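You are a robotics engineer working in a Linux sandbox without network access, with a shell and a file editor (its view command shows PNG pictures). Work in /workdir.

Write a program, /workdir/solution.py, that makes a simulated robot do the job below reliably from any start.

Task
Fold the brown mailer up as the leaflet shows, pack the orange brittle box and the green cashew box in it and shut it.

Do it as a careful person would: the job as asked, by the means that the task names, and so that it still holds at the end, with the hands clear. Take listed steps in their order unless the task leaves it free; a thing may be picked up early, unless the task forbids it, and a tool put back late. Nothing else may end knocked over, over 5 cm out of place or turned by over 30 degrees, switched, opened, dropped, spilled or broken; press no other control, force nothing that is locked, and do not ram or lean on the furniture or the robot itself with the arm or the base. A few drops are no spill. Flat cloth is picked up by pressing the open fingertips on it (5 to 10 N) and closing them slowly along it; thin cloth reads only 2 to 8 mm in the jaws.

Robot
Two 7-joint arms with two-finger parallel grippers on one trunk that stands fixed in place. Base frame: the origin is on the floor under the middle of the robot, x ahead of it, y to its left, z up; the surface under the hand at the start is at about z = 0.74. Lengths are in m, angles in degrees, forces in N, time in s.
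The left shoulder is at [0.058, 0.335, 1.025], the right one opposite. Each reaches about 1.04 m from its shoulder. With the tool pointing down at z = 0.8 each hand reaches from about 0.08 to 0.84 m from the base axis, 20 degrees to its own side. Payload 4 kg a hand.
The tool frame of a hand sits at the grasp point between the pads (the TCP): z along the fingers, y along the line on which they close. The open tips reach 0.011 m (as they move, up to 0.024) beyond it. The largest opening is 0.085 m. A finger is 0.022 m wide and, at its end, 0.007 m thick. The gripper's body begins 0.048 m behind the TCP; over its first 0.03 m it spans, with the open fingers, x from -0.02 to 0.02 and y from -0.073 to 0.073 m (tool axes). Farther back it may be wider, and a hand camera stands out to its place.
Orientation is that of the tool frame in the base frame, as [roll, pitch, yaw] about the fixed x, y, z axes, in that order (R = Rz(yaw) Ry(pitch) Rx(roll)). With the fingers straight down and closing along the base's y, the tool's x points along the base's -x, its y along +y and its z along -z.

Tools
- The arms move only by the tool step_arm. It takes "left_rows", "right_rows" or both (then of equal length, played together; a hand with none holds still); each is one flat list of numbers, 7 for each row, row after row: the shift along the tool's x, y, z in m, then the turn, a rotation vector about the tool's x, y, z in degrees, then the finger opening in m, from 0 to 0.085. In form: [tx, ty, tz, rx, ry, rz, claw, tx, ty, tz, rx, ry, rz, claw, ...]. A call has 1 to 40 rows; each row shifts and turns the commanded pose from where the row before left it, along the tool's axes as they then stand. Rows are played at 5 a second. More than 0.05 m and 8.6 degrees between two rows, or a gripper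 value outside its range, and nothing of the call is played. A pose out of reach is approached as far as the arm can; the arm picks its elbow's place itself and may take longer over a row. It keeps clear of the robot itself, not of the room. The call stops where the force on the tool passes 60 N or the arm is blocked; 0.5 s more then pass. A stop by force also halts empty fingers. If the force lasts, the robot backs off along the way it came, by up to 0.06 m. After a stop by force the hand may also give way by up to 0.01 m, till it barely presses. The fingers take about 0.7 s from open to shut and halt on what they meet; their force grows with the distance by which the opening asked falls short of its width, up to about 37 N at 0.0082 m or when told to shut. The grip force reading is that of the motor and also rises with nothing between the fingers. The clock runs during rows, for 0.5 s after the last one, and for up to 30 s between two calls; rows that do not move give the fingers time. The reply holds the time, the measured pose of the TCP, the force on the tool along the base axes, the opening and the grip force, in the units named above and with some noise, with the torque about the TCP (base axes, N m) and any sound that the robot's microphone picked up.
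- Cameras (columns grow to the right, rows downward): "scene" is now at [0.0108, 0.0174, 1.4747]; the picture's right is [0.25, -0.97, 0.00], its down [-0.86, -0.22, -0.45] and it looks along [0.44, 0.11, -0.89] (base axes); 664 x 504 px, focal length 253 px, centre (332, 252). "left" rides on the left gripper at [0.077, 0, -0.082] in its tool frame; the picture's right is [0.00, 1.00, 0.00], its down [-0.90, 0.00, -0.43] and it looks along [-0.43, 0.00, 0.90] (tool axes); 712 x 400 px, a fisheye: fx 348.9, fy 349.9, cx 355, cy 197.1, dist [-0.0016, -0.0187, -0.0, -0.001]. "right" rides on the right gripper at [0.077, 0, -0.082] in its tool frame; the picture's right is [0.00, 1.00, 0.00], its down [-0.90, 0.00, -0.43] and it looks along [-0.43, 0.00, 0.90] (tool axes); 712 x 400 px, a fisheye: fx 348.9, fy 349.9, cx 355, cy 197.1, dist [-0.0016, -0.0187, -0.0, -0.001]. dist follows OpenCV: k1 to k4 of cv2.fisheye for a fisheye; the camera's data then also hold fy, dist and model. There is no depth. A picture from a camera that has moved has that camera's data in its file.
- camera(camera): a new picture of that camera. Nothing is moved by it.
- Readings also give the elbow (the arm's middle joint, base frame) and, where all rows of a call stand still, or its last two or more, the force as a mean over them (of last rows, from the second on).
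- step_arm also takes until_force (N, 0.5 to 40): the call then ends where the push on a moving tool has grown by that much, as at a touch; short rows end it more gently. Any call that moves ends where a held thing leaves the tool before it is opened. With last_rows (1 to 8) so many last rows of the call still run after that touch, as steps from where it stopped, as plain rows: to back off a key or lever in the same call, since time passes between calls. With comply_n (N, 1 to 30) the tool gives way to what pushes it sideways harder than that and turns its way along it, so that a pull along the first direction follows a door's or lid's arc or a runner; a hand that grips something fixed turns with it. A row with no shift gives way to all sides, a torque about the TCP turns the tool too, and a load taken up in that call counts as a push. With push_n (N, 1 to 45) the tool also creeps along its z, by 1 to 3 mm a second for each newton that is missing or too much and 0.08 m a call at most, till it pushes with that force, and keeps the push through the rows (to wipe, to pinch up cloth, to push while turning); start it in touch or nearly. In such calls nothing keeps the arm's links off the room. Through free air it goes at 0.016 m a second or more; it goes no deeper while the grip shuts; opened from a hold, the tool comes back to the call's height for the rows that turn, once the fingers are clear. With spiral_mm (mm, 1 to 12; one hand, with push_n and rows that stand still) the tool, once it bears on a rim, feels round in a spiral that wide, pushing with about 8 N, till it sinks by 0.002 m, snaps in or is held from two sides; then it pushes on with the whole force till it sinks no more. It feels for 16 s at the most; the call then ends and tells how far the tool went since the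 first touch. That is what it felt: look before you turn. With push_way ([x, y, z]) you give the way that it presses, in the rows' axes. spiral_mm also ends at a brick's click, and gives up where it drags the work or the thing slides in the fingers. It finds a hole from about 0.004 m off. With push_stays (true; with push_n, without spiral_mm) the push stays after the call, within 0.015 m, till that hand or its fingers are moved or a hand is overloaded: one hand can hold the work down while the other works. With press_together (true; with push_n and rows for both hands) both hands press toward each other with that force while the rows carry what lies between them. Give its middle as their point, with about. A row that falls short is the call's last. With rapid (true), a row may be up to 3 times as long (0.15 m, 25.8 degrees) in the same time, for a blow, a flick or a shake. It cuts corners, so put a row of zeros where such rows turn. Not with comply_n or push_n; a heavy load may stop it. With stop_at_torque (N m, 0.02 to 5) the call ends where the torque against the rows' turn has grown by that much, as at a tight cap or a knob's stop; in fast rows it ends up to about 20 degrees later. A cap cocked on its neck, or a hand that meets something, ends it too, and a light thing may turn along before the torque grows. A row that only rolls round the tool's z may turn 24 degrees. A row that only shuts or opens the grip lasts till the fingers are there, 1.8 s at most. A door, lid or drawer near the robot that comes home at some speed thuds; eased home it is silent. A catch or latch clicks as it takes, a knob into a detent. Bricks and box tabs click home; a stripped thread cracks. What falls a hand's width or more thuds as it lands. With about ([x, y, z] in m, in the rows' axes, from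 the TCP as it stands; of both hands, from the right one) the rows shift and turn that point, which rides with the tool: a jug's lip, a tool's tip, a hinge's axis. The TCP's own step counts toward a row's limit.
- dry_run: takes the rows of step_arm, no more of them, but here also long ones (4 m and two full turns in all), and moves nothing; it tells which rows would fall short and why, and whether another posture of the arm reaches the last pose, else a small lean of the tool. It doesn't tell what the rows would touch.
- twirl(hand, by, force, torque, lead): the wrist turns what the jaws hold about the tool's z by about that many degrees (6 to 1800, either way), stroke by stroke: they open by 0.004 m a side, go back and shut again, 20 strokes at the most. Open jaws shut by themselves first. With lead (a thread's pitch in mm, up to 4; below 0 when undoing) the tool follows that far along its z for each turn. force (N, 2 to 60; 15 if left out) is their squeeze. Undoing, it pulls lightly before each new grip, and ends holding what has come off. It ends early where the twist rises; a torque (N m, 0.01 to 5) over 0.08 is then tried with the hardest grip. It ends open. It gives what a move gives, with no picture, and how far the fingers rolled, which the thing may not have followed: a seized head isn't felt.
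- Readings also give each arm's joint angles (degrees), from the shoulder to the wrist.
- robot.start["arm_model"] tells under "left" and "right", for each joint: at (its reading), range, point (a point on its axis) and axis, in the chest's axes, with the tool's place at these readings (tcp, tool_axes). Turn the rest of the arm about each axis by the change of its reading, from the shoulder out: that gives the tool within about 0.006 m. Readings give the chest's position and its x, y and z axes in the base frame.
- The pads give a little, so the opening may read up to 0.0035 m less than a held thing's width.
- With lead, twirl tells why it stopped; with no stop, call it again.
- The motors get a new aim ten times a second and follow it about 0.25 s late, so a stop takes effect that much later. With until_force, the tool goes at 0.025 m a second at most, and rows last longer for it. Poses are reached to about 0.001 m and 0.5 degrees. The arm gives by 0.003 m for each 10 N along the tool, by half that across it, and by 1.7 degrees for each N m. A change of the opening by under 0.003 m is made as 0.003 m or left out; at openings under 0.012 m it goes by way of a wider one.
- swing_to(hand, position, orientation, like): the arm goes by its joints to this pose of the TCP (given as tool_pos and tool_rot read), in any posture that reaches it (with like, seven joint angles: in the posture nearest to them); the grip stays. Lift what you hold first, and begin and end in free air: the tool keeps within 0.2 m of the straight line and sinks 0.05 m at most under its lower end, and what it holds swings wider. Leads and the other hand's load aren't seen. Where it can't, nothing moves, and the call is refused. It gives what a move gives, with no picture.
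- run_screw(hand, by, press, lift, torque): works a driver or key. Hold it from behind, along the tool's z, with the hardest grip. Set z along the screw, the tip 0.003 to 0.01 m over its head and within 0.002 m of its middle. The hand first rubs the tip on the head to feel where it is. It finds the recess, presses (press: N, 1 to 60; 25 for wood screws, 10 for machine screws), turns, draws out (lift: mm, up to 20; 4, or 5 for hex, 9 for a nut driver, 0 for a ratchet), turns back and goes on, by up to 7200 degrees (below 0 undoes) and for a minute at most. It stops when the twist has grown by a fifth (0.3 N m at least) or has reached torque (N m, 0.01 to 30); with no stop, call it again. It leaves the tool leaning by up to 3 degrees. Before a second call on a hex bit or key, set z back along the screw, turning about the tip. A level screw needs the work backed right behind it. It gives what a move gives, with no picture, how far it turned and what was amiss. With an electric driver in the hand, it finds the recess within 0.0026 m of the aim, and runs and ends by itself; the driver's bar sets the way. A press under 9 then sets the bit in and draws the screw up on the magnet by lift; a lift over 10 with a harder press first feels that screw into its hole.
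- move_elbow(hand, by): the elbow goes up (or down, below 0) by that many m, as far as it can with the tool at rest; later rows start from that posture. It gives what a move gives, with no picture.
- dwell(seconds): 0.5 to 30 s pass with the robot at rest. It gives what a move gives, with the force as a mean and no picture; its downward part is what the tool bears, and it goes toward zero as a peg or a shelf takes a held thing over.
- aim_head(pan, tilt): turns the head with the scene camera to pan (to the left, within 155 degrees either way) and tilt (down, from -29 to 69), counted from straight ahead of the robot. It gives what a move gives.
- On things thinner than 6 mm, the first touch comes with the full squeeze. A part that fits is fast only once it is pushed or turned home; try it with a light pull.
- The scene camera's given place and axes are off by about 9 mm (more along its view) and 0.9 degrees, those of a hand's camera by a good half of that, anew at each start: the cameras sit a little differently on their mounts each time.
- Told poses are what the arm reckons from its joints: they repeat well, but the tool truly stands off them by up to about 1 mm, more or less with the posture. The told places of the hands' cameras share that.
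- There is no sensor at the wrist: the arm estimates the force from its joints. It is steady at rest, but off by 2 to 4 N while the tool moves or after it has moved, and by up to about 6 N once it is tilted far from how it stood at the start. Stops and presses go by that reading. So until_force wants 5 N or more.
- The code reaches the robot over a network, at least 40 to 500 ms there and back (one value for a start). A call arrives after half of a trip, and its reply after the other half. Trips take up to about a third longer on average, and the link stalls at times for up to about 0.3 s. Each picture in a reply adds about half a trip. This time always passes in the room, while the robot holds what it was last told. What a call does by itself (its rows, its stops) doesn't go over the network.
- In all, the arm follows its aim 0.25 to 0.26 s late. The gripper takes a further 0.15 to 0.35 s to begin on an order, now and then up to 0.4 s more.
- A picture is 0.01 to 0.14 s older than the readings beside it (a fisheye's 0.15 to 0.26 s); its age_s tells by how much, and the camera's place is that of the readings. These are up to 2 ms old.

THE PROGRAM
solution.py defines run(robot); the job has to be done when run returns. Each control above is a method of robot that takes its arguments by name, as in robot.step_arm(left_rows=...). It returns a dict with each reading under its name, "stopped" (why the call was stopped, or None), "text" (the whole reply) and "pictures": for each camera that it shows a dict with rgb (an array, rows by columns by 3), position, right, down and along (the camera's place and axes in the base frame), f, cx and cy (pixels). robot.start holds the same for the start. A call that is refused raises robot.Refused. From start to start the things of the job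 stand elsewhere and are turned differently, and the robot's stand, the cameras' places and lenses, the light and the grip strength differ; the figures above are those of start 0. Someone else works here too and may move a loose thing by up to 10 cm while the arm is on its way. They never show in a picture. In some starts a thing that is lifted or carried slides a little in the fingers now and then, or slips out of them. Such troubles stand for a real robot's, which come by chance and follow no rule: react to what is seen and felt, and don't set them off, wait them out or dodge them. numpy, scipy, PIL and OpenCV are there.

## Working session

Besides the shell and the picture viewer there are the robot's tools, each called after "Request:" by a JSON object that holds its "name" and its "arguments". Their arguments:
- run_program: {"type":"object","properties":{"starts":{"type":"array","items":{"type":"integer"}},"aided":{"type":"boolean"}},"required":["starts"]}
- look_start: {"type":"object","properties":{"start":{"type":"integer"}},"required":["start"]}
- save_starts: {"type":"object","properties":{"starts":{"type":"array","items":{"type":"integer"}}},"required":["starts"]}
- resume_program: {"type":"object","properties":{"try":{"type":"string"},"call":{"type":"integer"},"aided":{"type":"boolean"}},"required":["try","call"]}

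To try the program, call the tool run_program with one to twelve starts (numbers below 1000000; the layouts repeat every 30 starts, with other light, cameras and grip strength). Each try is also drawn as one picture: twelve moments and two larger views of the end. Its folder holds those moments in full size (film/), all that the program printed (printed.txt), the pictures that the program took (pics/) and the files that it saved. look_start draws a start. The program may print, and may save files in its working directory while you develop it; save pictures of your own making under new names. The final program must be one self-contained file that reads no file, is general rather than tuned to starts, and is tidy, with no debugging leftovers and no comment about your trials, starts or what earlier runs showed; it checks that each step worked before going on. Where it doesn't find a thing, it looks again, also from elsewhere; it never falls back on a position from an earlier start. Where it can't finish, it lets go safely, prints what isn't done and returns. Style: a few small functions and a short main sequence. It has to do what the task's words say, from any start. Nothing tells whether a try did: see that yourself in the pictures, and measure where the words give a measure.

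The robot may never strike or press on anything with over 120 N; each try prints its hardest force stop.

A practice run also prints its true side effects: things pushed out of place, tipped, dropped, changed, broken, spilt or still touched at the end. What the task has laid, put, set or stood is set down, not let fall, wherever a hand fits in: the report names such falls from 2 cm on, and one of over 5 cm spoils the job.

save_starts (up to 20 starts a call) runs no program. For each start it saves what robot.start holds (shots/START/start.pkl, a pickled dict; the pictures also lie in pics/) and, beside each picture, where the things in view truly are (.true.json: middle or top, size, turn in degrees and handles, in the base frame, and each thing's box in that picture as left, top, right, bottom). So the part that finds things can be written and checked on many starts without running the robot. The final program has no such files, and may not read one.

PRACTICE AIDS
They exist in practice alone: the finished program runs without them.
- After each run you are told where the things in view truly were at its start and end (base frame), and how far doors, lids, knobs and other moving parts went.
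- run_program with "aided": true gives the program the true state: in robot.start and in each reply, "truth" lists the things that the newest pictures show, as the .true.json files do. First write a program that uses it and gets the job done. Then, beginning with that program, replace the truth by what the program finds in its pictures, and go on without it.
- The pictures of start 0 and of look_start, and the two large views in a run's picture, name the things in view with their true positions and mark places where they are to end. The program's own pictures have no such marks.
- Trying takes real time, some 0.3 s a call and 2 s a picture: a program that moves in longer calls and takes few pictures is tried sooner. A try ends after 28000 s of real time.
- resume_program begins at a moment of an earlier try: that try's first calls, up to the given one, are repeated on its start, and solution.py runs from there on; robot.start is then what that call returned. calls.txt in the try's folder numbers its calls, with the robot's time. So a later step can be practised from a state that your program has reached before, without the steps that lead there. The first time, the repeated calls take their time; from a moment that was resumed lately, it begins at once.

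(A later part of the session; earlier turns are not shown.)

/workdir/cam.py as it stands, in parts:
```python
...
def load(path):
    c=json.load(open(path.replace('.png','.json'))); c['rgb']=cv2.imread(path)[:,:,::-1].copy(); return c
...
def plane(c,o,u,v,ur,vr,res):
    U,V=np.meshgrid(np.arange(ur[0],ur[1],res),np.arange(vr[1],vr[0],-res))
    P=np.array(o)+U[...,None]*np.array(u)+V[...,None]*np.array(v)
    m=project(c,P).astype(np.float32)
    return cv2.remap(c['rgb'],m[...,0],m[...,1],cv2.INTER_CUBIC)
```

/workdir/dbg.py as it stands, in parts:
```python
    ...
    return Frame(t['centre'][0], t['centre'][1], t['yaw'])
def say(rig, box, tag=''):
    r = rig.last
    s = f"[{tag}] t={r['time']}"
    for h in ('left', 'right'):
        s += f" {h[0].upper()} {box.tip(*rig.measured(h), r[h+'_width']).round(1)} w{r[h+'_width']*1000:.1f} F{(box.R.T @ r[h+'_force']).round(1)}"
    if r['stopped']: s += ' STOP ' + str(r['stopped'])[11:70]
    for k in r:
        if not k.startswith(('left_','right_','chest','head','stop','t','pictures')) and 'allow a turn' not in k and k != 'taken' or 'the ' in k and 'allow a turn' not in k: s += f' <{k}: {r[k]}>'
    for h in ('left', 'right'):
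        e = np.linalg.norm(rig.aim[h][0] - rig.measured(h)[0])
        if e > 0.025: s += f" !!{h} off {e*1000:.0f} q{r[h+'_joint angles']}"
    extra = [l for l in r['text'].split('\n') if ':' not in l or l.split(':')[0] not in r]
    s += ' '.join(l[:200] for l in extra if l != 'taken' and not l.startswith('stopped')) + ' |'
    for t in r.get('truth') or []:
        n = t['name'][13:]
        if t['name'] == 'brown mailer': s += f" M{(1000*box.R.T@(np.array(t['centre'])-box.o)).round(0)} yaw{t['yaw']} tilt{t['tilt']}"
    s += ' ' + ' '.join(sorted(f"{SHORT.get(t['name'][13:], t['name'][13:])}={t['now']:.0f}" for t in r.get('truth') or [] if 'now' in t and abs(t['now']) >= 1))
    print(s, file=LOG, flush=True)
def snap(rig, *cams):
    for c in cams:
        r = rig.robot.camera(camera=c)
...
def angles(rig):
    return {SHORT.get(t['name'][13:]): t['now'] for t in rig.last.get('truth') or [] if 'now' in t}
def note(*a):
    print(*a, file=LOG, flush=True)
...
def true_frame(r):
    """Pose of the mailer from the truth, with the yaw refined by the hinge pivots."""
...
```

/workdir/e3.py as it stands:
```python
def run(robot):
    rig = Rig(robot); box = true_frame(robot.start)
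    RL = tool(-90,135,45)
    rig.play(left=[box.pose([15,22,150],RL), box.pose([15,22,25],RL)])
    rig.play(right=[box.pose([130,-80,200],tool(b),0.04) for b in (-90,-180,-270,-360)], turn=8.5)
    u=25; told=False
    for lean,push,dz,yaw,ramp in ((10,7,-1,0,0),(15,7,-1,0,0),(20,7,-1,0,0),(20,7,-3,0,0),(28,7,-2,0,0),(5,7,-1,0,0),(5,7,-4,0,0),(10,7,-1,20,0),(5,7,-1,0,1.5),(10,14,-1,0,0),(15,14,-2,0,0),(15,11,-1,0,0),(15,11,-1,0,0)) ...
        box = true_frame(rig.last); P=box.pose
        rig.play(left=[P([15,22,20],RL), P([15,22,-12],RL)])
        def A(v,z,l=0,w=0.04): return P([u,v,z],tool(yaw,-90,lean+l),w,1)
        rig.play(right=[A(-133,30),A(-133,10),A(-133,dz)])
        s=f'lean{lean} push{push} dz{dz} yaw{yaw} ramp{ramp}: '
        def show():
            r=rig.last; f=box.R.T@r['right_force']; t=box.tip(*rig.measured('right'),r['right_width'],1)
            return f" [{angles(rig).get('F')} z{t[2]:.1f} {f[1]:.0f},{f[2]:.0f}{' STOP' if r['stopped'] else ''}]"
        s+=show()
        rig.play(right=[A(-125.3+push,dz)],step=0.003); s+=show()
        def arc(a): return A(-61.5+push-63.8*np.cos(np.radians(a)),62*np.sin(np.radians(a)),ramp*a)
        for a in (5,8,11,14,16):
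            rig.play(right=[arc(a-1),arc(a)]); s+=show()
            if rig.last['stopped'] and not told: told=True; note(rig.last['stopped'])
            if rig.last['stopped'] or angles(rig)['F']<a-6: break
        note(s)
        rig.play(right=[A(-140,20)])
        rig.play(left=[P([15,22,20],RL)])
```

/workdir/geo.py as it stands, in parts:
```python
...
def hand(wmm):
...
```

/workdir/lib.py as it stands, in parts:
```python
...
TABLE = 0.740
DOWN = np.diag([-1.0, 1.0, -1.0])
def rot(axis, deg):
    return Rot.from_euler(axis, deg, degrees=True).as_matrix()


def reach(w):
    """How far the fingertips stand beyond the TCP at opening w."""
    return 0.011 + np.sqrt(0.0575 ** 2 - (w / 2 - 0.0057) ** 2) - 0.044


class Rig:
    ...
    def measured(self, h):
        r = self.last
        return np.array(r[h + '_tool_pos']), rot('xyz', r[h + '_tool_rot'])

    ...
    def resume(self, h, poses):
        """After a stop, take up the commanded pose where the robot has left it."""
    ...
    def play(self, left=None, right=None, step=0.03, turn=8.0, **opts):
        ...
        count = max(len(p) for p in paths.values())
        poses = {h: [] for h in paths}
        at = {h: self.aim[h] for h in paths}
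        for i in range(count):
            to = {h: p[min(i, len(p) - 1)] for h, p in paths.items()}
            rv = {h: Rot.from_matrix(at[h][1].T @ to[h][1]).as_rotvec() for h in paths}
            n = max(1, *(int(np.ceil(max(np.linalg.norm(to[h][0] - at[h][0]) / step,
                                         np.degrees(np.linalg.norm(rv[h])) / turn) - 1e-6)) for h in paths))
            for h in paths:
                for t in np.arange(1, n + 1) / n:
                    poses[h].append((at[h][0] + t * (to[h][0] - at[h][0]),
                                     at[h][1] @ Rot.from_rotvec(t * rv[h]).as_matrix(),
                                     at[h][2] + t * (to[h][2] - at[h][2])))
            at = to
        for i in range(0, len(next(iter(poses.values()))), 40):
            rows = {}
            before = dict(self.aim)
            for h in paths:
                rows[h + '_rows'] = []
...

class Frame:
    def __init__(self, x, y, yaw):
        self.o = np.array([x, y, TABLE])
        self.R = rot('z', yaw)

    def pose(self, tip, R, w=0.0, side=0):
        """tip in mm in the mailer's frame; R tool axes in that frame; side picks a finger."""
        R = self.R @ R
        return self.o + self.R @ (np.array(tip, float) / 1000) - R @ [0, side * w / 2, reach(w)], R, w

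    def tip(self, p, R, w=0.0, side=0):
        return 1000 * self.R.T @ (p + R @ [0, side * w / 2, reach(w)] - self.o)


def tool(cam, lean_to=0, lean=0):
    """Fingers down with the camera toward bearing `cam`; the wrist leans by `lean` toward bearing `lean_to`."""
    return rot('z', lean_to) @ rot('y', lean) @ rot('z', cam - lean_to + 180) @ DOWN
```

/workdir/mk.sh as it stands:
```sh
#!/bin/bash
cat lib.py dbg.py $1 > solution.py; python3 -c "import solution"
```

```bash
cd /workdir && ./lg 1 400
```

```text
lean10 push7 dz-1 yaw0 ramp0:  [0.0 z0.7 1,4] [0.0 z0.9 -9,6] [2.4 z3.4 -7,-2] [5.1 z6.3 -6,-3] [8.0 z9.5 -7,-3] [10.6 z12.6 -7,-3] [-0.0 z17.1 0,-1]
lean15 push7 dz-1 yaw0 ramp0:  [0.1 z1.2 -1,4] [-0.0 z1.1 -8,7] [2.6 z4.1 -6,-1] [4.8 z6.5 -6,-2] [7.3 z9.2 -6,-4] [-0.0 z14.8 0,-1]
lean20 push7 dz-1 yaw0 ramp0:  [0.0 z1.4 -1,5] [0.1 z1.7 -7,9] [-0.0 z5.2 -0,-3] [-0.0 z8.1 0,-3]
lean20 push7 dz-3 yaw0 ramp0:  [0.1 z0.4 -4,7] [-0.0 z1.8 -9,10] [2.0 z3.9 -6,-3] [4.7 z6.9 -6,-2] [7.8 z10.4 -6,-3] [10.2 z12.9 -7,-3] [0.0 z17.2 -0,-2]
lean28 push7 dz-2 yaw0 ramp0:  [0.1 z21.8 0,-3] [0.1 z19.6 -1,-2] [0.1 z27.2 -1,-2] [0.1 z29.8 -0,-2]
lean5 push7 dz-1 yaw0 ramp0:  [0.1 z22.7 0,-0] [0.1 z20.0 1,1] [0.1 z26.6 1,-1] [0.1 z29.7 0,-0]
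lean5 push7 dz-4 yaw0 ramp0:  [0.1 z19.4 1,-0] [0.1 z17.3 1,1] [0.1 z26.2 -0,-0] [0.1 z29.7 0,-0]
lean10 push7 dz-1 yaw20 ramp0:  [0.1 z21.7 0,0] [0.1 z20.1 0,-0] [0.1 z26.7 -1,-1] [0.1 z29.7 0,-1]
lean5 push7 dz-1 yaw0 ramp1.5:  [0.1 z21.8 0,0] [0.1 z20.0 -0,-0] [0.1 z26.8 -0,-1] [0.1 z29.5 -0,-1]
lean10 push14 dz-1 yaw0 ramp0:  [0.1 z22.1 -1,-0] [0.1 z18.9 -0,-1] [0.1 z24.9 -1,-2] [0.1 z28.5 0,-1]
lean15 push14 dz-2 yaw0 ramp0:  [0.1 z20.4 -0,-1] [0.1 z17.9 -1,-1] [0.1 z24.9 -0,-1] [0.1 z27.8 -0,-2]
lean15 push11 dz-1 yaw0 ramp0:  [0.1 z21.7 -1,-1] [0.1 z19.1 -0,-0] [0.1 z25.7 1,-2] [0.1 z28.5 0,-2]
lean15 push11 dz-1 yaw0 ramp0:  [0.1 z21.3 -0,-0] [0.1 z19.3 -1,-1] [0.1 z25.5 1,-1] [0.1 z28.3 -0,-1]
```

```bash
cd /workdir && python3 - <<'E'
s=open('e3.py').read()
s=s.replace("((10,7,-1,0,0),(15,7,-1,0,0),(20,7,-1,0,0),(20,7,-3,0,0),(28,7,-2,0,0),(5,7,-1,0,0),(5,7,-4,0,0),(10,7,-1,20,0),(5,7,-1,0,1.5),(10,14,-1,0,0),(15,14,-2,0,0),(15,11,-1,0,0),(15,11,-1,0,0))",
"((5,7,-1,0,0),(5,7,-4,0,0),(10,7,-1,20,0),(5,7,-1,0,1),(7,10,-1,0,0),(7,13,-1,0,0),(10,13,-2,0,0),(15,13,-2,0,0),(7,16,-1,0,0),(10,16,-2,0,0),(7,13,-1,0,0))")
s=s.replace("for a in (5,8,11,14,16):","for a in (5,8,11,14,16,17.5):").replace("w=0.04): return","w=0.05): return")
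s+='''
    def arc(a,d=0): return A(-61.5+push*max(0,min(1,(50-a)/25))-63.8*np.cos(np.radians(a)),62*np.sin(np.radians(a))-d)
    rig.play(left=[P([15,22,20],RL), P([15,22,-12],RL)])
    rig.play(right=[A(-133,30),A(-133,10),A(-133,dz)])
    rig.play(right=[A(-125.3+push,dz)],step=0.003)
    rig.play(right=[arc(5),arc(10),arc(16),arc(24)]); say(rig,box,'arc24')
    if angles(rig)['F']<15: return
    rig.play(right=[arc(35),arc(50,3),arc(65,10),arc(80,17)]); say(rig,box,'arc80')
    rig.play(right=[A(-125,45),A(-145,45)]); say(rig,box,'off')
    u=55
    R=tool(0)
    def push(a):
        c,s=np.cos(np.radians(a)),np.sin(np.radians(a))
        if a<90: return P([u,-61.5-10-62.5*c,62.5*s-17],R)
        return P([u,-61.5-7-1.4*s-45*c,1.4+45*s-1.4*c],R)
    rig.play(right=[P([u,-150,70],R,0.04),P([u,-150,70],R),P([u,-140,20],R)])
    for a in (150,165,180,190):
        rig.play(right=[push(t) for t in list(range(45,a,15))+[a]]); say(rig,box,f'push{a}')
        rig.play(right=[push(t) for t in range(a//15*15,29,-15)]); note('rest',angles(rig).get('F'))
    rig.last = robot.dwell(seconds=20); note('rest',angles(rig).get('F'))
    rig.play(right=[P([u,-150,70],R),P([u,-150,70],tool(0,-90,40))]); note(rig.last['text'][:300], rig.last['stopped'], [k for k in rig.last])
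'''
open('e3.py','w').write(s)
E
./mk.sh e3.py
```

```text
(no output)
```

Request:
{"name": "run_program", "arguments": {"starts": [2], "aided": true}}

```text
start 2: the program ran to its end; ended at 142 s after 115 calls; force stops 0; side effects: order box is still touched; picture: runs/021_start2/film.png
truly, at the start (base frame, m): brown mailer middle [0.482, -0.13, 0.741], turned -85.0 degrees; orange brittle box middle [0.53, 0.176, 0.749], turned -7.0 degrees; brown mailer inside top [0.486, -0.13, 0.743], turned -85.0 degrees; green cashew box middle [0.421, 0.306, 0.75], turned -1.0 degrees; brown mailer right outer wall middle [0.494, -0.264, 0.741], turned to 0.0 degrees (shut 90.0, open 0.0); brown mailer right wall top middle [0.497, -0.299, 0.741], turned to 0.0 degrees (shut 90.0, open 0.0); brown mailer right front ear middle [0.402, -0.265, 0.741], turned to -0.0 degrees (shut 90.0, open 0.0); brown mailer right back ear middle [0.585, -0.248, 0.741], turned to 0.0 degrees (shut 90.0, open 0.0); brown mailer right inner wall middle [0.5, -0.333, 0.741], turned to 0.0 degrees (shut 90.0, open 0.0); brown mailer front wall middle [0.389, -0.139, 0.741], turned to 0.0 degrees (shut 90.0, open 0.0); brown mailer back wall middle [0.574, -0.121, 0.741], turned to -0.0 degrees (shut 90.0, open 0.0); leaflet middle [0.728, 0.278, 0.873], turned -92.0 degrees; brown mailer right lid wing middle [0.677, -0.228, 0.741], turned to 0.0 degrees (shut 90.0, open 0.0); brown mailer left inner wall middle [0.463, 0.073, 0.741], turned to 0.0 degrees (shut 90.0, open 0.0); brown mailer lid middle [0.665, -0.113, 0.741], turned to -0.0 degrees (shut 90.0, open 0.0); brown mailer left wall top middle [0.466, 0.039, 0.741], turned to 0.0 degrees (shut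 90.0, open 0.0)
truly, at the end (base frame, m): brown mailer middle [0.503, -0.14, 0.741], turned -83.0 degrees; orange brittle box middle [0.53, 0.176, 0.749], turned -7.0 degrees; brown mailer inside top [0.507, -0.14, 0.743], turned -83.0 degrees; green cashew box middle [0.421, 0.306, 0.75], turned -1.0 degrees; brown mailer front wall middle [0.411, -0.152, 0.741], turned to -0.0 degrees (shut 90.0, open 0.0); brown mailer back wall middle [0.596, -0.129, 0.742], turned to 0.0 degrees (shut 90.0, open 0.0); brown mailer right front ear middle [0.428, -0.278, 0.742], turned to 0.2 degrees (shut 90.0, open 0.0); brown mailer right outer wall middle [0.52, -0.274, 0.742], turned to 0.6 degrees (shut 90.0, open 0.0); brown mailer right back ear middle [0.61, -0.256, 0.742], turned to 0.5 degrees (shut 90.0, open 0.0); brown mailer left outer wall middle [0.487, -0.006, 0.741], turned to 0.0 degrees (shut 90.0, open 0.0); brown mailer left back ear middle [0.579, -0.003, 0.742], turned to 0.4 degrees (shut 90.0, open 0.0); brown mailer lid middle [0.686, -0.118, 0.742], turned to -0.1 degrees (shut 90.0, open 0.0); brown mailer left front ear middle [0.397, -0.025, 0.742], turned to 0.3 degrees (shut 90.0, open 0.0); brown mailer right wall top middle [0.524, -0.309, 0.742], turned to -0.1 degrees (shut 90.0, open 0.0); brown mailer left wall top middle [0.483, 0.028, 0.742], turned to -0.0 degrees (shut 90.0, open 0.0); brown mailer right lid wing middle [0.701, -0.232, 0.742], turned to 0.2 degrees (shut 90.0, open 0.0)
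truly, parts that move: brown mailer right outer wall turns from 90 (shut) to 0 (open) degrees: 0 at the start, 0 to 0.7 on the way, 0.6 at the end; brown mailer right wall top turns from 90 (shut) to 0 (open) degrees: 0 at the start, -0.1 to 0 on the way, -0.1 at the end; brown mailer right front ear turns from 90 (shut) to 0 (open) degrees: -0 at the start, -0 to 0.3 on the way, 0.2 at the end; brown mailer right back ear turns from 90 (shut) to 0 (open) degrees: 0 at the start, 0 to 0.5 on the way, 0.5 at the end; brown mailer right inner wall turns from 90 (shut) to 0 (open) degrees: 0 at the start, 0 to 0 on the way, 0 at the end; brown mailer front wall turns from 90 (shut) to 0 (open) degrees: 0 at the start, 0 to 13.2 on the way, -0 at the end; brown mailer back wall turns from 90 (shut) to 0 (open) degrees: -0 at the start, -0 to 0.1 on the way, 0 at the end; brown mailer right lid wing turns from 90 (shut) to 0 (open) degrees: 0 at the start, 0 to 0.2 on the way, 0.2 at the end
```

```bash
cd /workdir && ./lg 1 700
```

```text
lean5 push7 dz-1 yaw0 ramp0:  [0.0 z0.4 1,2] [-0.0 z0.4 -7,4] [2.9 z3.7 -6,-2] [5.8 z7.0 -5,-3] [-0.0 z12.4 -1,-2]
lean5 push7 dz-4 yaw0 ramp0:  [0.1 z0.2 -0,10] [0.1 z0.3 -8,11] [3.2 z3.8 -6,-2] [5.8 z6.7 -5,-4] [8.1 z9.6 -6,-3] [-0.0 z15.2 -1,0]
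lean10 push7 dz-1 yaw20 ramp0:  [0.1 z1.3 -1,7] [-0.0 z2.8 -7,11] [-0.0 z4.9 0,-1] [-0.0 z8.4 1,-1]
lean5 push7 dz-1 yaw0 ramp1:  [0.0 z0.5 -1,3] [-0.0 z0.2 -7,6] [3.0 z4.0 -6,-3] [5.7 z6.8 -5,-3] [8.4 z10.2 -5,-3] [-0.0 z14.5 -1,-1]
lean7 push10 dz-1 yaw0 ramp0:  [0.1 z0.8 -0,4] [0.1 z0.7 -9,5] [2.7 z3.5 -7,-2] [5.5 z6.7 -7,-3] [8.2 z9.5 -8,-3] [10.8 z12.6 -8,-4] [-0.0 z16.7 0,-0]
lean7 push13 dz-1 yaw0 ramp0:  [0.1 z0.6 0,6] [-0.0 z0.5 -11,8] [1.9 z2.9 -9,-2] [4.6 z5.8 -9,-2] [7.2 z8.6 -9,-3] [9.8 z11.3 -10,-3] [11.6 z13.0 -10,-2] [13.2 z14.7 -10,-3]
lean10 push13 dz-2 yaw0 ramp0:  [0.1 z0.3 -2,8] [-0.0 z0.9 -11,11] [1.8 z2.9 -8,-1] [4.6 z6.0 -8,-2] [7.0 z8.5 -7,-3] [9.4 z11.5 -8,-2] [11.5 z13.5 -9,-3] [12.7 z15.0 -8,-4]
lean15 push13 dz-2 yaw0 ramp0:  [0.1 z0.4 -4,8] [0.0 z1.3 -13,14] [0.8 z2.3 -8,-2] [4.1 z5.7 -8,-2] [6.9 z9.0 -8,-4] [9.3 z11.4 -8,-4] [10.9 z13.1 -8,-4] [12.1 z14.5 -9,-4]
lean7 push16 dz-1 yaw0 ramp0:  [0.0 z0.5 -0,7] [-0.0 z0.5 -14,11] [1.6 z2.2 -13,-1] [3.9 z4.9 -14,-1] [6.6 z7.9 -12,-2] [9.6 z11.1 -12,-2] [11.1 z12.7 -11,-3] [12.6 z14.2 -11,-2]
lean10 push16 dz-2 yaw0 ramp0:  [0.1 z0.3 -2,10] [0.1 z0.8 -15,14] [0.5 z1.2 -10,-1] [3.7 z4.6 -11,-2] [6.5 z7.9 -10,-2] [8.8 z10.3 -10,-2] [11.1 z12.9 -10,-2] [12.1 z13.6 -10,-2]
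lean7 push13 dz-1 yaw0 ramp0:  [0.1 z0.3 -1,6] [0.1 z0.7 -12,10] [1.1 z1.8 -8,-0] [4.2 z5.2 -8,-1] [6.8 z8.3 -9,-2] [9.4 z10.9 -8,-3] [10.8 z12.5 -9,-3] [12.3 z14.0 -8,-3]
[arc24] t=141.5 L [17.5 25.7  9.2] w0.0 F[-5.2  1.4 31. ] R [ 25.3 -84.6  25.8] w50.0 F[-0.2  0.4 -1. ] | M[3. 5. 1.] yaw-83.0 tilt0 
```

```bash
cd /workdir
cat > room.py <<'E'
import cv2,numpy as np,cam
ims=[]
for i in range(30):
    c=cam.load(f'shots/{i}/pics/000_scene.png')
    im=cam.plane(c,(0,0,0.74),(0,-1,0),(1,0,0),(-0.7,0.8),(0.1,1.05),0.005)[:,:,::-1].copy()
    for x in (0.3,0.8,0.9): cv2.line(im,(0,int((1.05-x)/0.005)),(300,int((1.05-x)/0.005)),(0,0,255),1)
    for y in (0.5,0,-0.5): cv2.line(im,(int((0.7-y)/0.005),0),(int((0.7-y)/0.005),190),(255,0,0),1)
    cv2.putText(im,str(i),(3,15),0,0.55,(0,255,255),2); ims.append(im[:190,:300])
cv2.imwrite('m.png',np.vstack([np.hstack(ims[r*6:r*6+6]) for r in range(5)]))
E
python3 room.py
```

```text
(no output)
```

View /workdir/m.png

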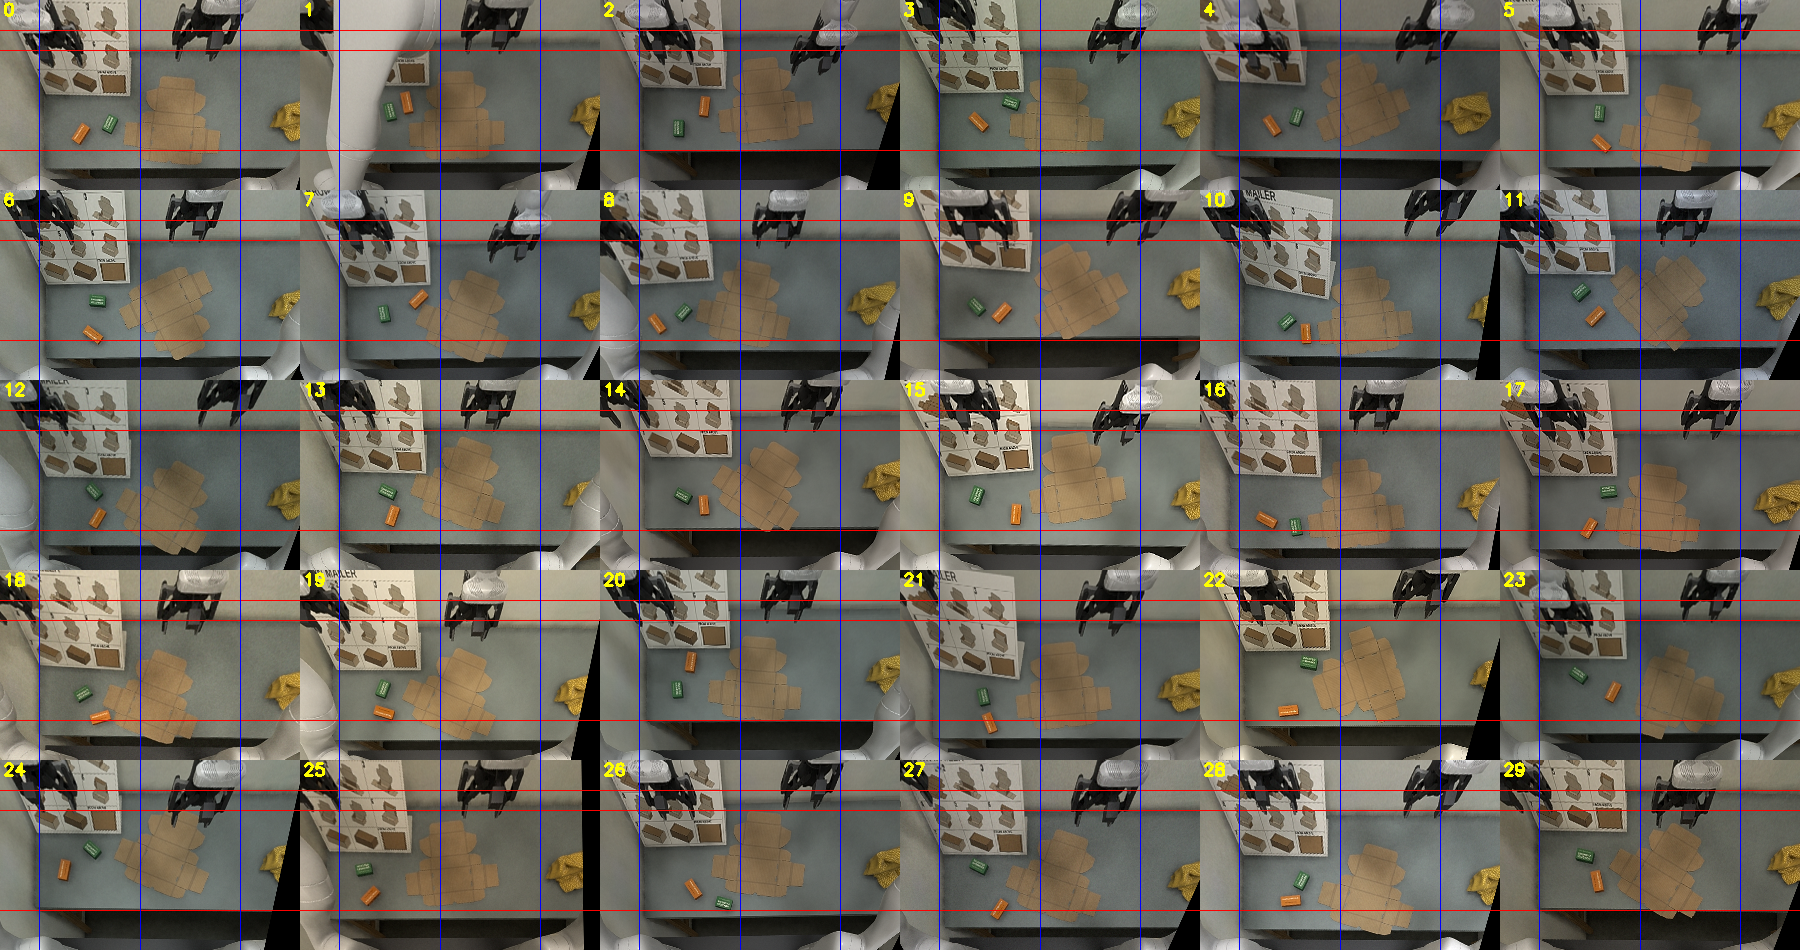

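```bash
cd /workdir
python3 - <<'E'
s=open('lib.py').read()
s=s[:s.index('class Frame:')]
s=s.replace("""                for h in paths:
                    self.resume(h, [before[h]] + poses[h][i:i + 40])
""","""                for h in self.aim:
                    self.resume(h, [before[h]] + poses.get(h, [before[h]])[i if h in paths else 0:][:40])
""")
s+='''class Frame:
    """The mailer's frame: u to the right, v toward the lid, z up from the table, in mm."""

    def __init__(self, x, y, yaw):
        self.o = np.array([x, y, TABLE])
        self.yaw = yaw
        self.R = rot('z', yaw)

    def point(self, p):
        return self.o + self.R @ (np.array(p, float) / 1000)

    def pose(self, tip, R, w=0.0, side=0):
        R = self.R @ R
        return self.point(tip) - R @ [0, side * w / 2, reach(w)], R, w

    def tip(self, p, R, w=0.0, side=0):
        return 1000 * self.R.T @ (p + R @ [0, side * w / 2, reach(w)] - self.o)


def tool(cam, lean_to=0, lean=0):
    """Fingers down with the camera toward bearing `cam`; the wrist leans by `lean` toward bearing `lean_to`."""
    return rot('z', lean_to) @ rot('y', lean) @ rot('z', cam - lean_to + 180) @ DOWN


def cs(deg):
    return np.cos(np.radians(deg)), np.sin(np.radians(deg))


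class Hand:
    """One hand. Places and bearings are given as for the right hand; the left hand mirrors them."""

    def __init__(self, rig, name):
        self.rig, self.name = rig, name
        self.s = 1 if name == 'right' else -1

    def at(self, tip, cam=270, to=0, lean=0, w=0, side=0):
        if self.s < 0:
            cam, to = 180 - cam, 180 - to
        return self.rig.box.pose([self.s * tip[0], tip[1], tip[2]], tool(cam, to, lean), w / 1000, self.s * side)

    def move(self, *poses, **opts):
        return self.rig.play(**{self.name: list(poses)}, **opts)

    def bearing(self, R):
        """The camera's bearing, counted without a jump over the wrist's range of roll."""
        R = self.rig.box.R.T @ R
        x = Rot.align_vectors([[0, 0, -1]], [R[:, 2]])[0].apply(R[:, 0])
        return (np.degrees(np.arctan2(x[1], self.s * x[0])) + 45) % 360 - 45

    def route(self, goal, height):
        """Up to `height` (mm), across, and down to `goal`."""
        p, R, w = self.rig.aim[self.name]
        z = TABLE + height / 1000
        a, b = np.r_[p[:2], max(p[2], z)], np.r_[goal[0][:2], max(goal[0][2], z)]
        way = [(a, R, w)]
        c0, c1 = self.bearing(R), self.bearing(goal[1])
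        if abs(c1 - c0) > 120:
            way += [(a + t * (b - a), self.at([0, 0, 0], c0 + t * (c1 - c0))[1], goal[2]) for t in (1 / 3, 2 / 3)]
        return way + [(b, goal[1], goal[2]), goal]

    def go(self, goal, height=150):
        return self.move(*self.route(goal, height), step=0.045, turn=8.5)
'''
open('lib.py','w').write(s)
s=open('dbg.py').read()
s=s.replace("def say(rig, box, tag=''):\n","def say(rig, tag=''):\n    box = rig.box\n")
s=s.replace("""        s += f" {h[0].upper()} {box.tip(*rig.measured(h), r[h+'_width']).round(1)} w{r[h+'_width']*1000:.1f} F{(box.R.T @ r[h+'_force']).round(1)}\"""",
"""        s += f" {h[0].upper()}" + ','.join(f'{x:.0f}' for x in box.tip(*rig.measured(h), r[h+'_width'])) + (f" w{r[h+'_width']*1000:.0f}" if r[h+'_width']>0.001 else '') + " f" + ','.join(f'{x:.0f}' for x in box.R.T @ r[h+'_force'])""")
s=s.replace("""s = f"[{tag}] t={r['time']}\"""","""s = f"[{tag}]\"""")
s=s.replace("""s += f" M{(1000*box.R.T@(np.array(t['centre'])-box.o)).round(0)} yaw{t['yaw']} tilt{t['tilt']}\"""",
"""s += " M" + ','.join(f'{x:.0f}' for x in 1000*box.R.T@(np.array(t['centre'])-box.o)) + f" y{t['yaw']-box.yaw:.0f}" + (f" tilt{t['tilt']}" if t['tilt'] else '')""")
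s=s.replace("str(r['stopped'])[11:70]","str(r['stopped'])[11:270]")
open('dbg.py','w').write(s)
E
cat > steps.py <<'E'

def drag(rig, L, R, x, y):
    """Slide the blank under two fingertips until it lies square at (x, y)."""
    for _ in range(6):
        box = locate(rig)
        turn = (-90 - box.yaw + 180) % 360 - 180
        if abs(turn) < 2 and np.linalg.norm(box.o[:2] - [x, y]) < 0.008:
            return
        part = min(1, 50 / max(abs(turn), 1))
        mid = Frame(0, 0, box.yaw + part * turn / 2)
        pair = max(([(135, 0), (-135, 0)], [(0, 185), (0, -85)]), key=lambda p: abs((mid.R @ [*np.subtract(*p), 0])[1]))
        pair = sorted(pair, key=lambda p: (mid.R @ [*p, 0])[1])
        hub = np.array([0, 0.065, 0])
        start, end = box.o + box.R @ hub, np.array([x + hub[1], y, TABLE])
        def poses(t, z):
            f = Frame(0, 0, box.yaw + t * part * turn)
            f.o = start + (end - start) * (t if part == 1 else min(1, 2 * t)) - f.R @ hub
            return [(f.point([*p, z]) + [0, 0, reach(0)], DOWN, 0) for p in pair]
        rig.box = Frame(x, y, -90)
        r, l = poses(0, 20)
        rig.play(right=R.route(r, 120), left=L.route(l, 120))
        way = [poses(0, -2)] + [poses(t, -2) for t in np.linspace(0, 1, 7)] + [poses(1, 60)]
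        rig.play(right=[p[0] for p in way[:-1]], left=[p[1] for p in way[:-1]], step=0.015); say(rig, 'dragged')
        rig.play(right=[way[-1][0]], left=[way[-1][1]])


def hold(H, tip, depth=14, height=120, **how):
    H.go(H.at([*tip, 25], **how), height)
    H.move(H.at([*tip, 8 - depth if how.get('lean') else 2 - depth], **how))


def back_wall(rig, L, R):
    hold(L, (152, -25), 20, cam=270, to=0, lean=30); say(rig, 'hold')
    def at(v, z, lean=8, w=50): return R.at([-55, v, z], 180, 90, lean, w, 1)
    R.go(at(313, 15))
    R.move(at(313, -1), at(298, -1), step=0.004); say(rig, 'edge')
    def arc(a, r=242.5, push=6):
        c, s = cs(a)
        return at(61.5 + r * c - push, r * s)
    for a in (4, 8, 12, 18, 25, 35, 45):
        R.move(arc(a - 2), arc(a, push=6 + a / 10)); say(rig, f'arc{a}')
    R.move(*[arc(a, 242.5 - (a - 45) * 0.4) for a in range(55, 106, 10)]); say(rig, 'arc105')
E
cat > e4.py <<'E'

def locate(rig):
    if not any(t['name'] == 'brown mailer' for t in rig.last['truth']): note('no truth')
    rig.box = true_frame(rig.last)
    return rig.box

def run(robot):
    rig = Rig(robot); L, R = Hand(rig, 'left'), Hand(rig, 'right')
    drag(rig, L, R, 0.40, -0.2)
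    back_wall(rig, L, R)
    snap(rig, 'scene')
    R.move(R.at([-55, 200, 230], 180, 90, 8, 50, 1)); say(rig, 'off')
    R.move(R.at([150, -150, 280], 180), R.at([150, -150, 280], 180, -90, 40)); note(rig.last['text'][-500:], rig.last['stopped'], [k for k in rig.last if not k.startswith(('left','right'))])
E
cat > mk.sh <<'E'
#!/bin/bash
cat lib.py dbg.py steps.py $1 > solution.py; python3 -c "import solution"
E
./mk.sh e4.py; python3 -c "
from lib import *
print(tool(180)[:,1], tool(0)[:,1], tool(270)[:,1])"
```

```text
[2.4492936e-16 1.0000000e+00 0.0000000e+00] [-1.2246468e-16 -1.0000000e+00  0.0000000e+00] [-1.00000000e+00  3.33066907e-16  0.00000000e+00]
```

Request:
{"name": "run_program", "arguments": {"starts": [2], "aided": true}}

```text
start 2: the program ran to its end; ended at 46 s after 24 calls; force stops 0; side effects: order box left side is still touched; picture: runs/022_start2/film.png
truly, at the start (base frame, m): brown mailer middle [0.482, -0.13, 0.741], turned -85.0 degrees; orange brittle box middle [0.53, 0.176, 0.749], turned -7.0 degrees; brown mailer inside top [0.486, -0.13, 0.743], turned -85.0 degrees; green cashew box middle [0.421, 0.306, 0.75], turned -1.0 degrees; brown mailer right outer wall middle [0.494, -0.264, 0.741], turned to 0.0 degrees (shut 90.0, open 0.0); brown mailer right wall top middle [0.497, -0.299, 0.741], turned to 0.0 degrees (shut 90.0, open 0.0); brown mailer right front ear middle [0.402, -0.265, 0.741], turned to -0.0 degrees (shut 90.0, open 0.0); brown mailer right back ear middle [0.585, -0.248, 0.741], turned to 0.0 degrees (shut 90.0, open 0.0); brown mailer right inner wall middle [0.5, -0.333, 0.741], turned to 0.0 degrees (shut 90.0, open 0.0); brown mailer front wall middle [0.389, -0.139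, 0.741], turned to 0.0 degrees (shut 90.0, open 0.0); brown mailer back wall middle [0.574, -0.121, 0.741], turned to -0.0 degrees (shut 90.0, open 0.0); leaflet middle [0.728, 0.278, 0.873], turned -92.0 degrees; brown mailer right lid wing middle [0.677, -0.228, 0.741], turned to 0.0 degrees (shut 90.0, open 0.0); brown mailer left inner wall middle [0.463, 0.073, 0.741], turned to 0.0 degrees (shut 90.0, open 0.0); brown mailer lid middle [0.665, -0.113, 0.741], turned to -0.0 degrees (shut 90.0, open 0.0); brown mailer left wall top middle [0.466, 0.039, 0.741], turned to 0.0 degrees (shut 90.0, open 0.0)
truly, at the end (base frame, m): brown mailer middle [0.404, -0.199, 0.742], turned -90.0 degrees; orange brittle box middle [0.53, 0.176, 0.749], turned -7.0 degrees; brown mailer inside top [0.408, -0.199, 0.743], turned -90.0 degrees; green cashew box middle [0.421, 0.306, 0.75], turned -1.0 degrees; brown mailer left wall top middle [0.404, -0.03, 0.741], turned to 1.6 degrees (shut 90.0, open 0.0); brown mailer left outer wall middle [0.404, -0.064, 0.741], turned to -0.2 degrees (shut 90.0, open 0.0); brown mailer left inner wall middle [0.404, 0.005, 0.742], turned to -0.0 degrees (shut 90.0, open 0.0); brown mailer left front ear middle [0.312, -0.072, 0.742], turned to 0.2 degrees (shut 90.0, open 0.0); brown mailer left back ear middle [0.496, -0.072, 0.742], turned to 0.0 degrees (shut 90.0, open 0.0); brown mailer front wall middle [0.311, -0.199, 0.742], turned to 0.1 degrees (shut 90.0, open 0.0); brown mailer back wall middle [0.497, -0.2, 0.742], turned to -0.1 degrees (shut 90.0, open 0.0); brown mailer left lid wing middle [0.589, -0.084, 0.742], turned to 0.0 degrees (shut 90.0, open 0.0); brown mailer lid middle [0.588, -0.2, 0.742], turned to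 0.1 degrees (shut 90.0, open 0.0); brown mailer right front ear middle [0.312, -0.327, 0.742], turned to 0.1 degrees (shut 90.0, open 0.0); brown mailer right outer wall middle [0.404, -0.334, 0.742], turned to -0.0 degrees (shut 90.0, open 0.0); brown mailer right back ear middle [0.495, -0.327, 0.742], turned to 0.1 degrees (shut 90.0, open 0.0)
truly, parts that move: brown mailer right outer wall turns from 90 (shut) to 0 (open) degrees: 0 at the start, 0 to 0 on the way, -0 at the end; brown mailer right wall top turns from 90 (shut) to 0 (open) degrees: 0 at the start, 0 to 0.7 on the way, 0.7 at the end; brown mailer right front ear turns from 90 (shut) to 0 (open) degrees: -0 at the start, -0 to 0.1 on the way, 0.1 at the end; brown mailer right back ear turns from 90 (shut) to 0 (open) degrees: 0 at the start, 0 to 0.1 on the way, 0.1 at the end; brown mailer right inner wall turns from 90 (shut) to 0 (open) degrees: 0 at the start, 0 to 0 on the way, -0 at the end; brown mailer front wall turns from 90 (shut) to 0 (open) degrees: 0 at the start, 0 to 0.1 on the way, 0.1 at the end; brown mailer back wall turns from 90 (shut) to 0 (open) degrees: -0 at the start, -0.1 to 9.6 on the way, -0.1 at the end; brown mailer right lid wing turns from 90 (shut) to 0 (open) degrees: 0 at the start, 0 to 0 on the way, 0 at the end
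```

```bash
cd /workdir && ./lg 1 600
```

```text
[dragged] L-135,3,3 f-3,4,10 R133,4,3 f-5,5,12 | M-18,25,2 y3 
[dragged] L-135,3,3 f-2,4,11 R133,4,3 f-2,5,12 | M-5,9,1 y1 
[dragged] L-136,3,3 f-4,3,10 R133,4,3 f-3,5,10 | M-3,5,1 y0 
[hold] L-151,-24,3 f-8,-4,37 R137,-5,60 f-0,0,-0 | M1,-0,2 y-0 lt=2
[edge] L-150,-24,3 f-8,-4,36 R-56,275,4 w51 f-2,5,1 | M1,-0,2 y-0 lt=2
[arc4] L-150,-24,3 f-8,-3,36 R-55,274,20 w51 f-0,5,-0 | M1,-0,2 y-0 B=2 LID=2 lt=2
[arc8] L-150,-24,3 f-8,-3,36 R-55,272,38 w51 f0,6,-1 | M1,-0,2 y-0 B=4 LID=5 T=2 lt=2
[arc12] L-150,-24,3 f-8,-3,36 R-54,269,54 w51 f0,6,1 | M1,-0,2 y-0 B=6 LID=7 T=2 lt=2
[arc18] L-150,-24,3 f-7,-3,36 R-54,262,79 w51 f-0,5,-0 | M1,-0,2 y-0 B=10 LID=10 T=4 lt=2
[arc25] L-150,-24,3 f-8,-3,36 R-55,248,106 w50 f0,0,-0 | M1,-0,2 y-0 lt=2
[arc35] L-150,-24,3 f-7,-3,36 R-55,226,143 w50 f-1,0,0 | M1,-0,2 y-0 lt=2
[arc45] L-150,-24,3 f-8,-4,36 R-55,197,175 w50 f-1,2,-0 | M1,-0,2 y-0 lt=2
[arc105] L-150,-24,3 f-7,-3,36 R-55,-26,214 w50 f-1,1,-1 | M1,-0,2 y-0 lt=2
[off] L-150,-24,3 f-7,-3,35 R-55,175,233 w50 f-0,0,-0 | M1,-0,2 y-0 lt=2
ht_tool_pos: [0.2397, -0.3479, 1.0378]
right_tool_rot: [139.8, -0.3, 90.6]
right_force: [-0.9, 1.7, -2.5]
right_moment: [-0.26, -0.24, -0.32]
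right_width: 0.0
right_grasp_force: 30.9
right_joint angles: [-22.6, -50.2, 9.0, 143.9, -16.4, 51.9, 127.2]
right_elbow: [-0.2398, -0.2111, 1.2952]
right joints allow a turn about the tool's z of: [70.0, -50.0]
chest position: [-0.0003, 0.0002, 1.0248]
chest axes: [[1.0, 0.0, 0.0006], [0.0, 1.0, -0.0002], [-0.0006, 0.0002, 1.0]]
head pan, tilt: [6.2, 63.2] None ['stopped', 'text', 'time', 'chest position', 'chest axes', 'head pan, tilt', 'truth', 'pictures']
```

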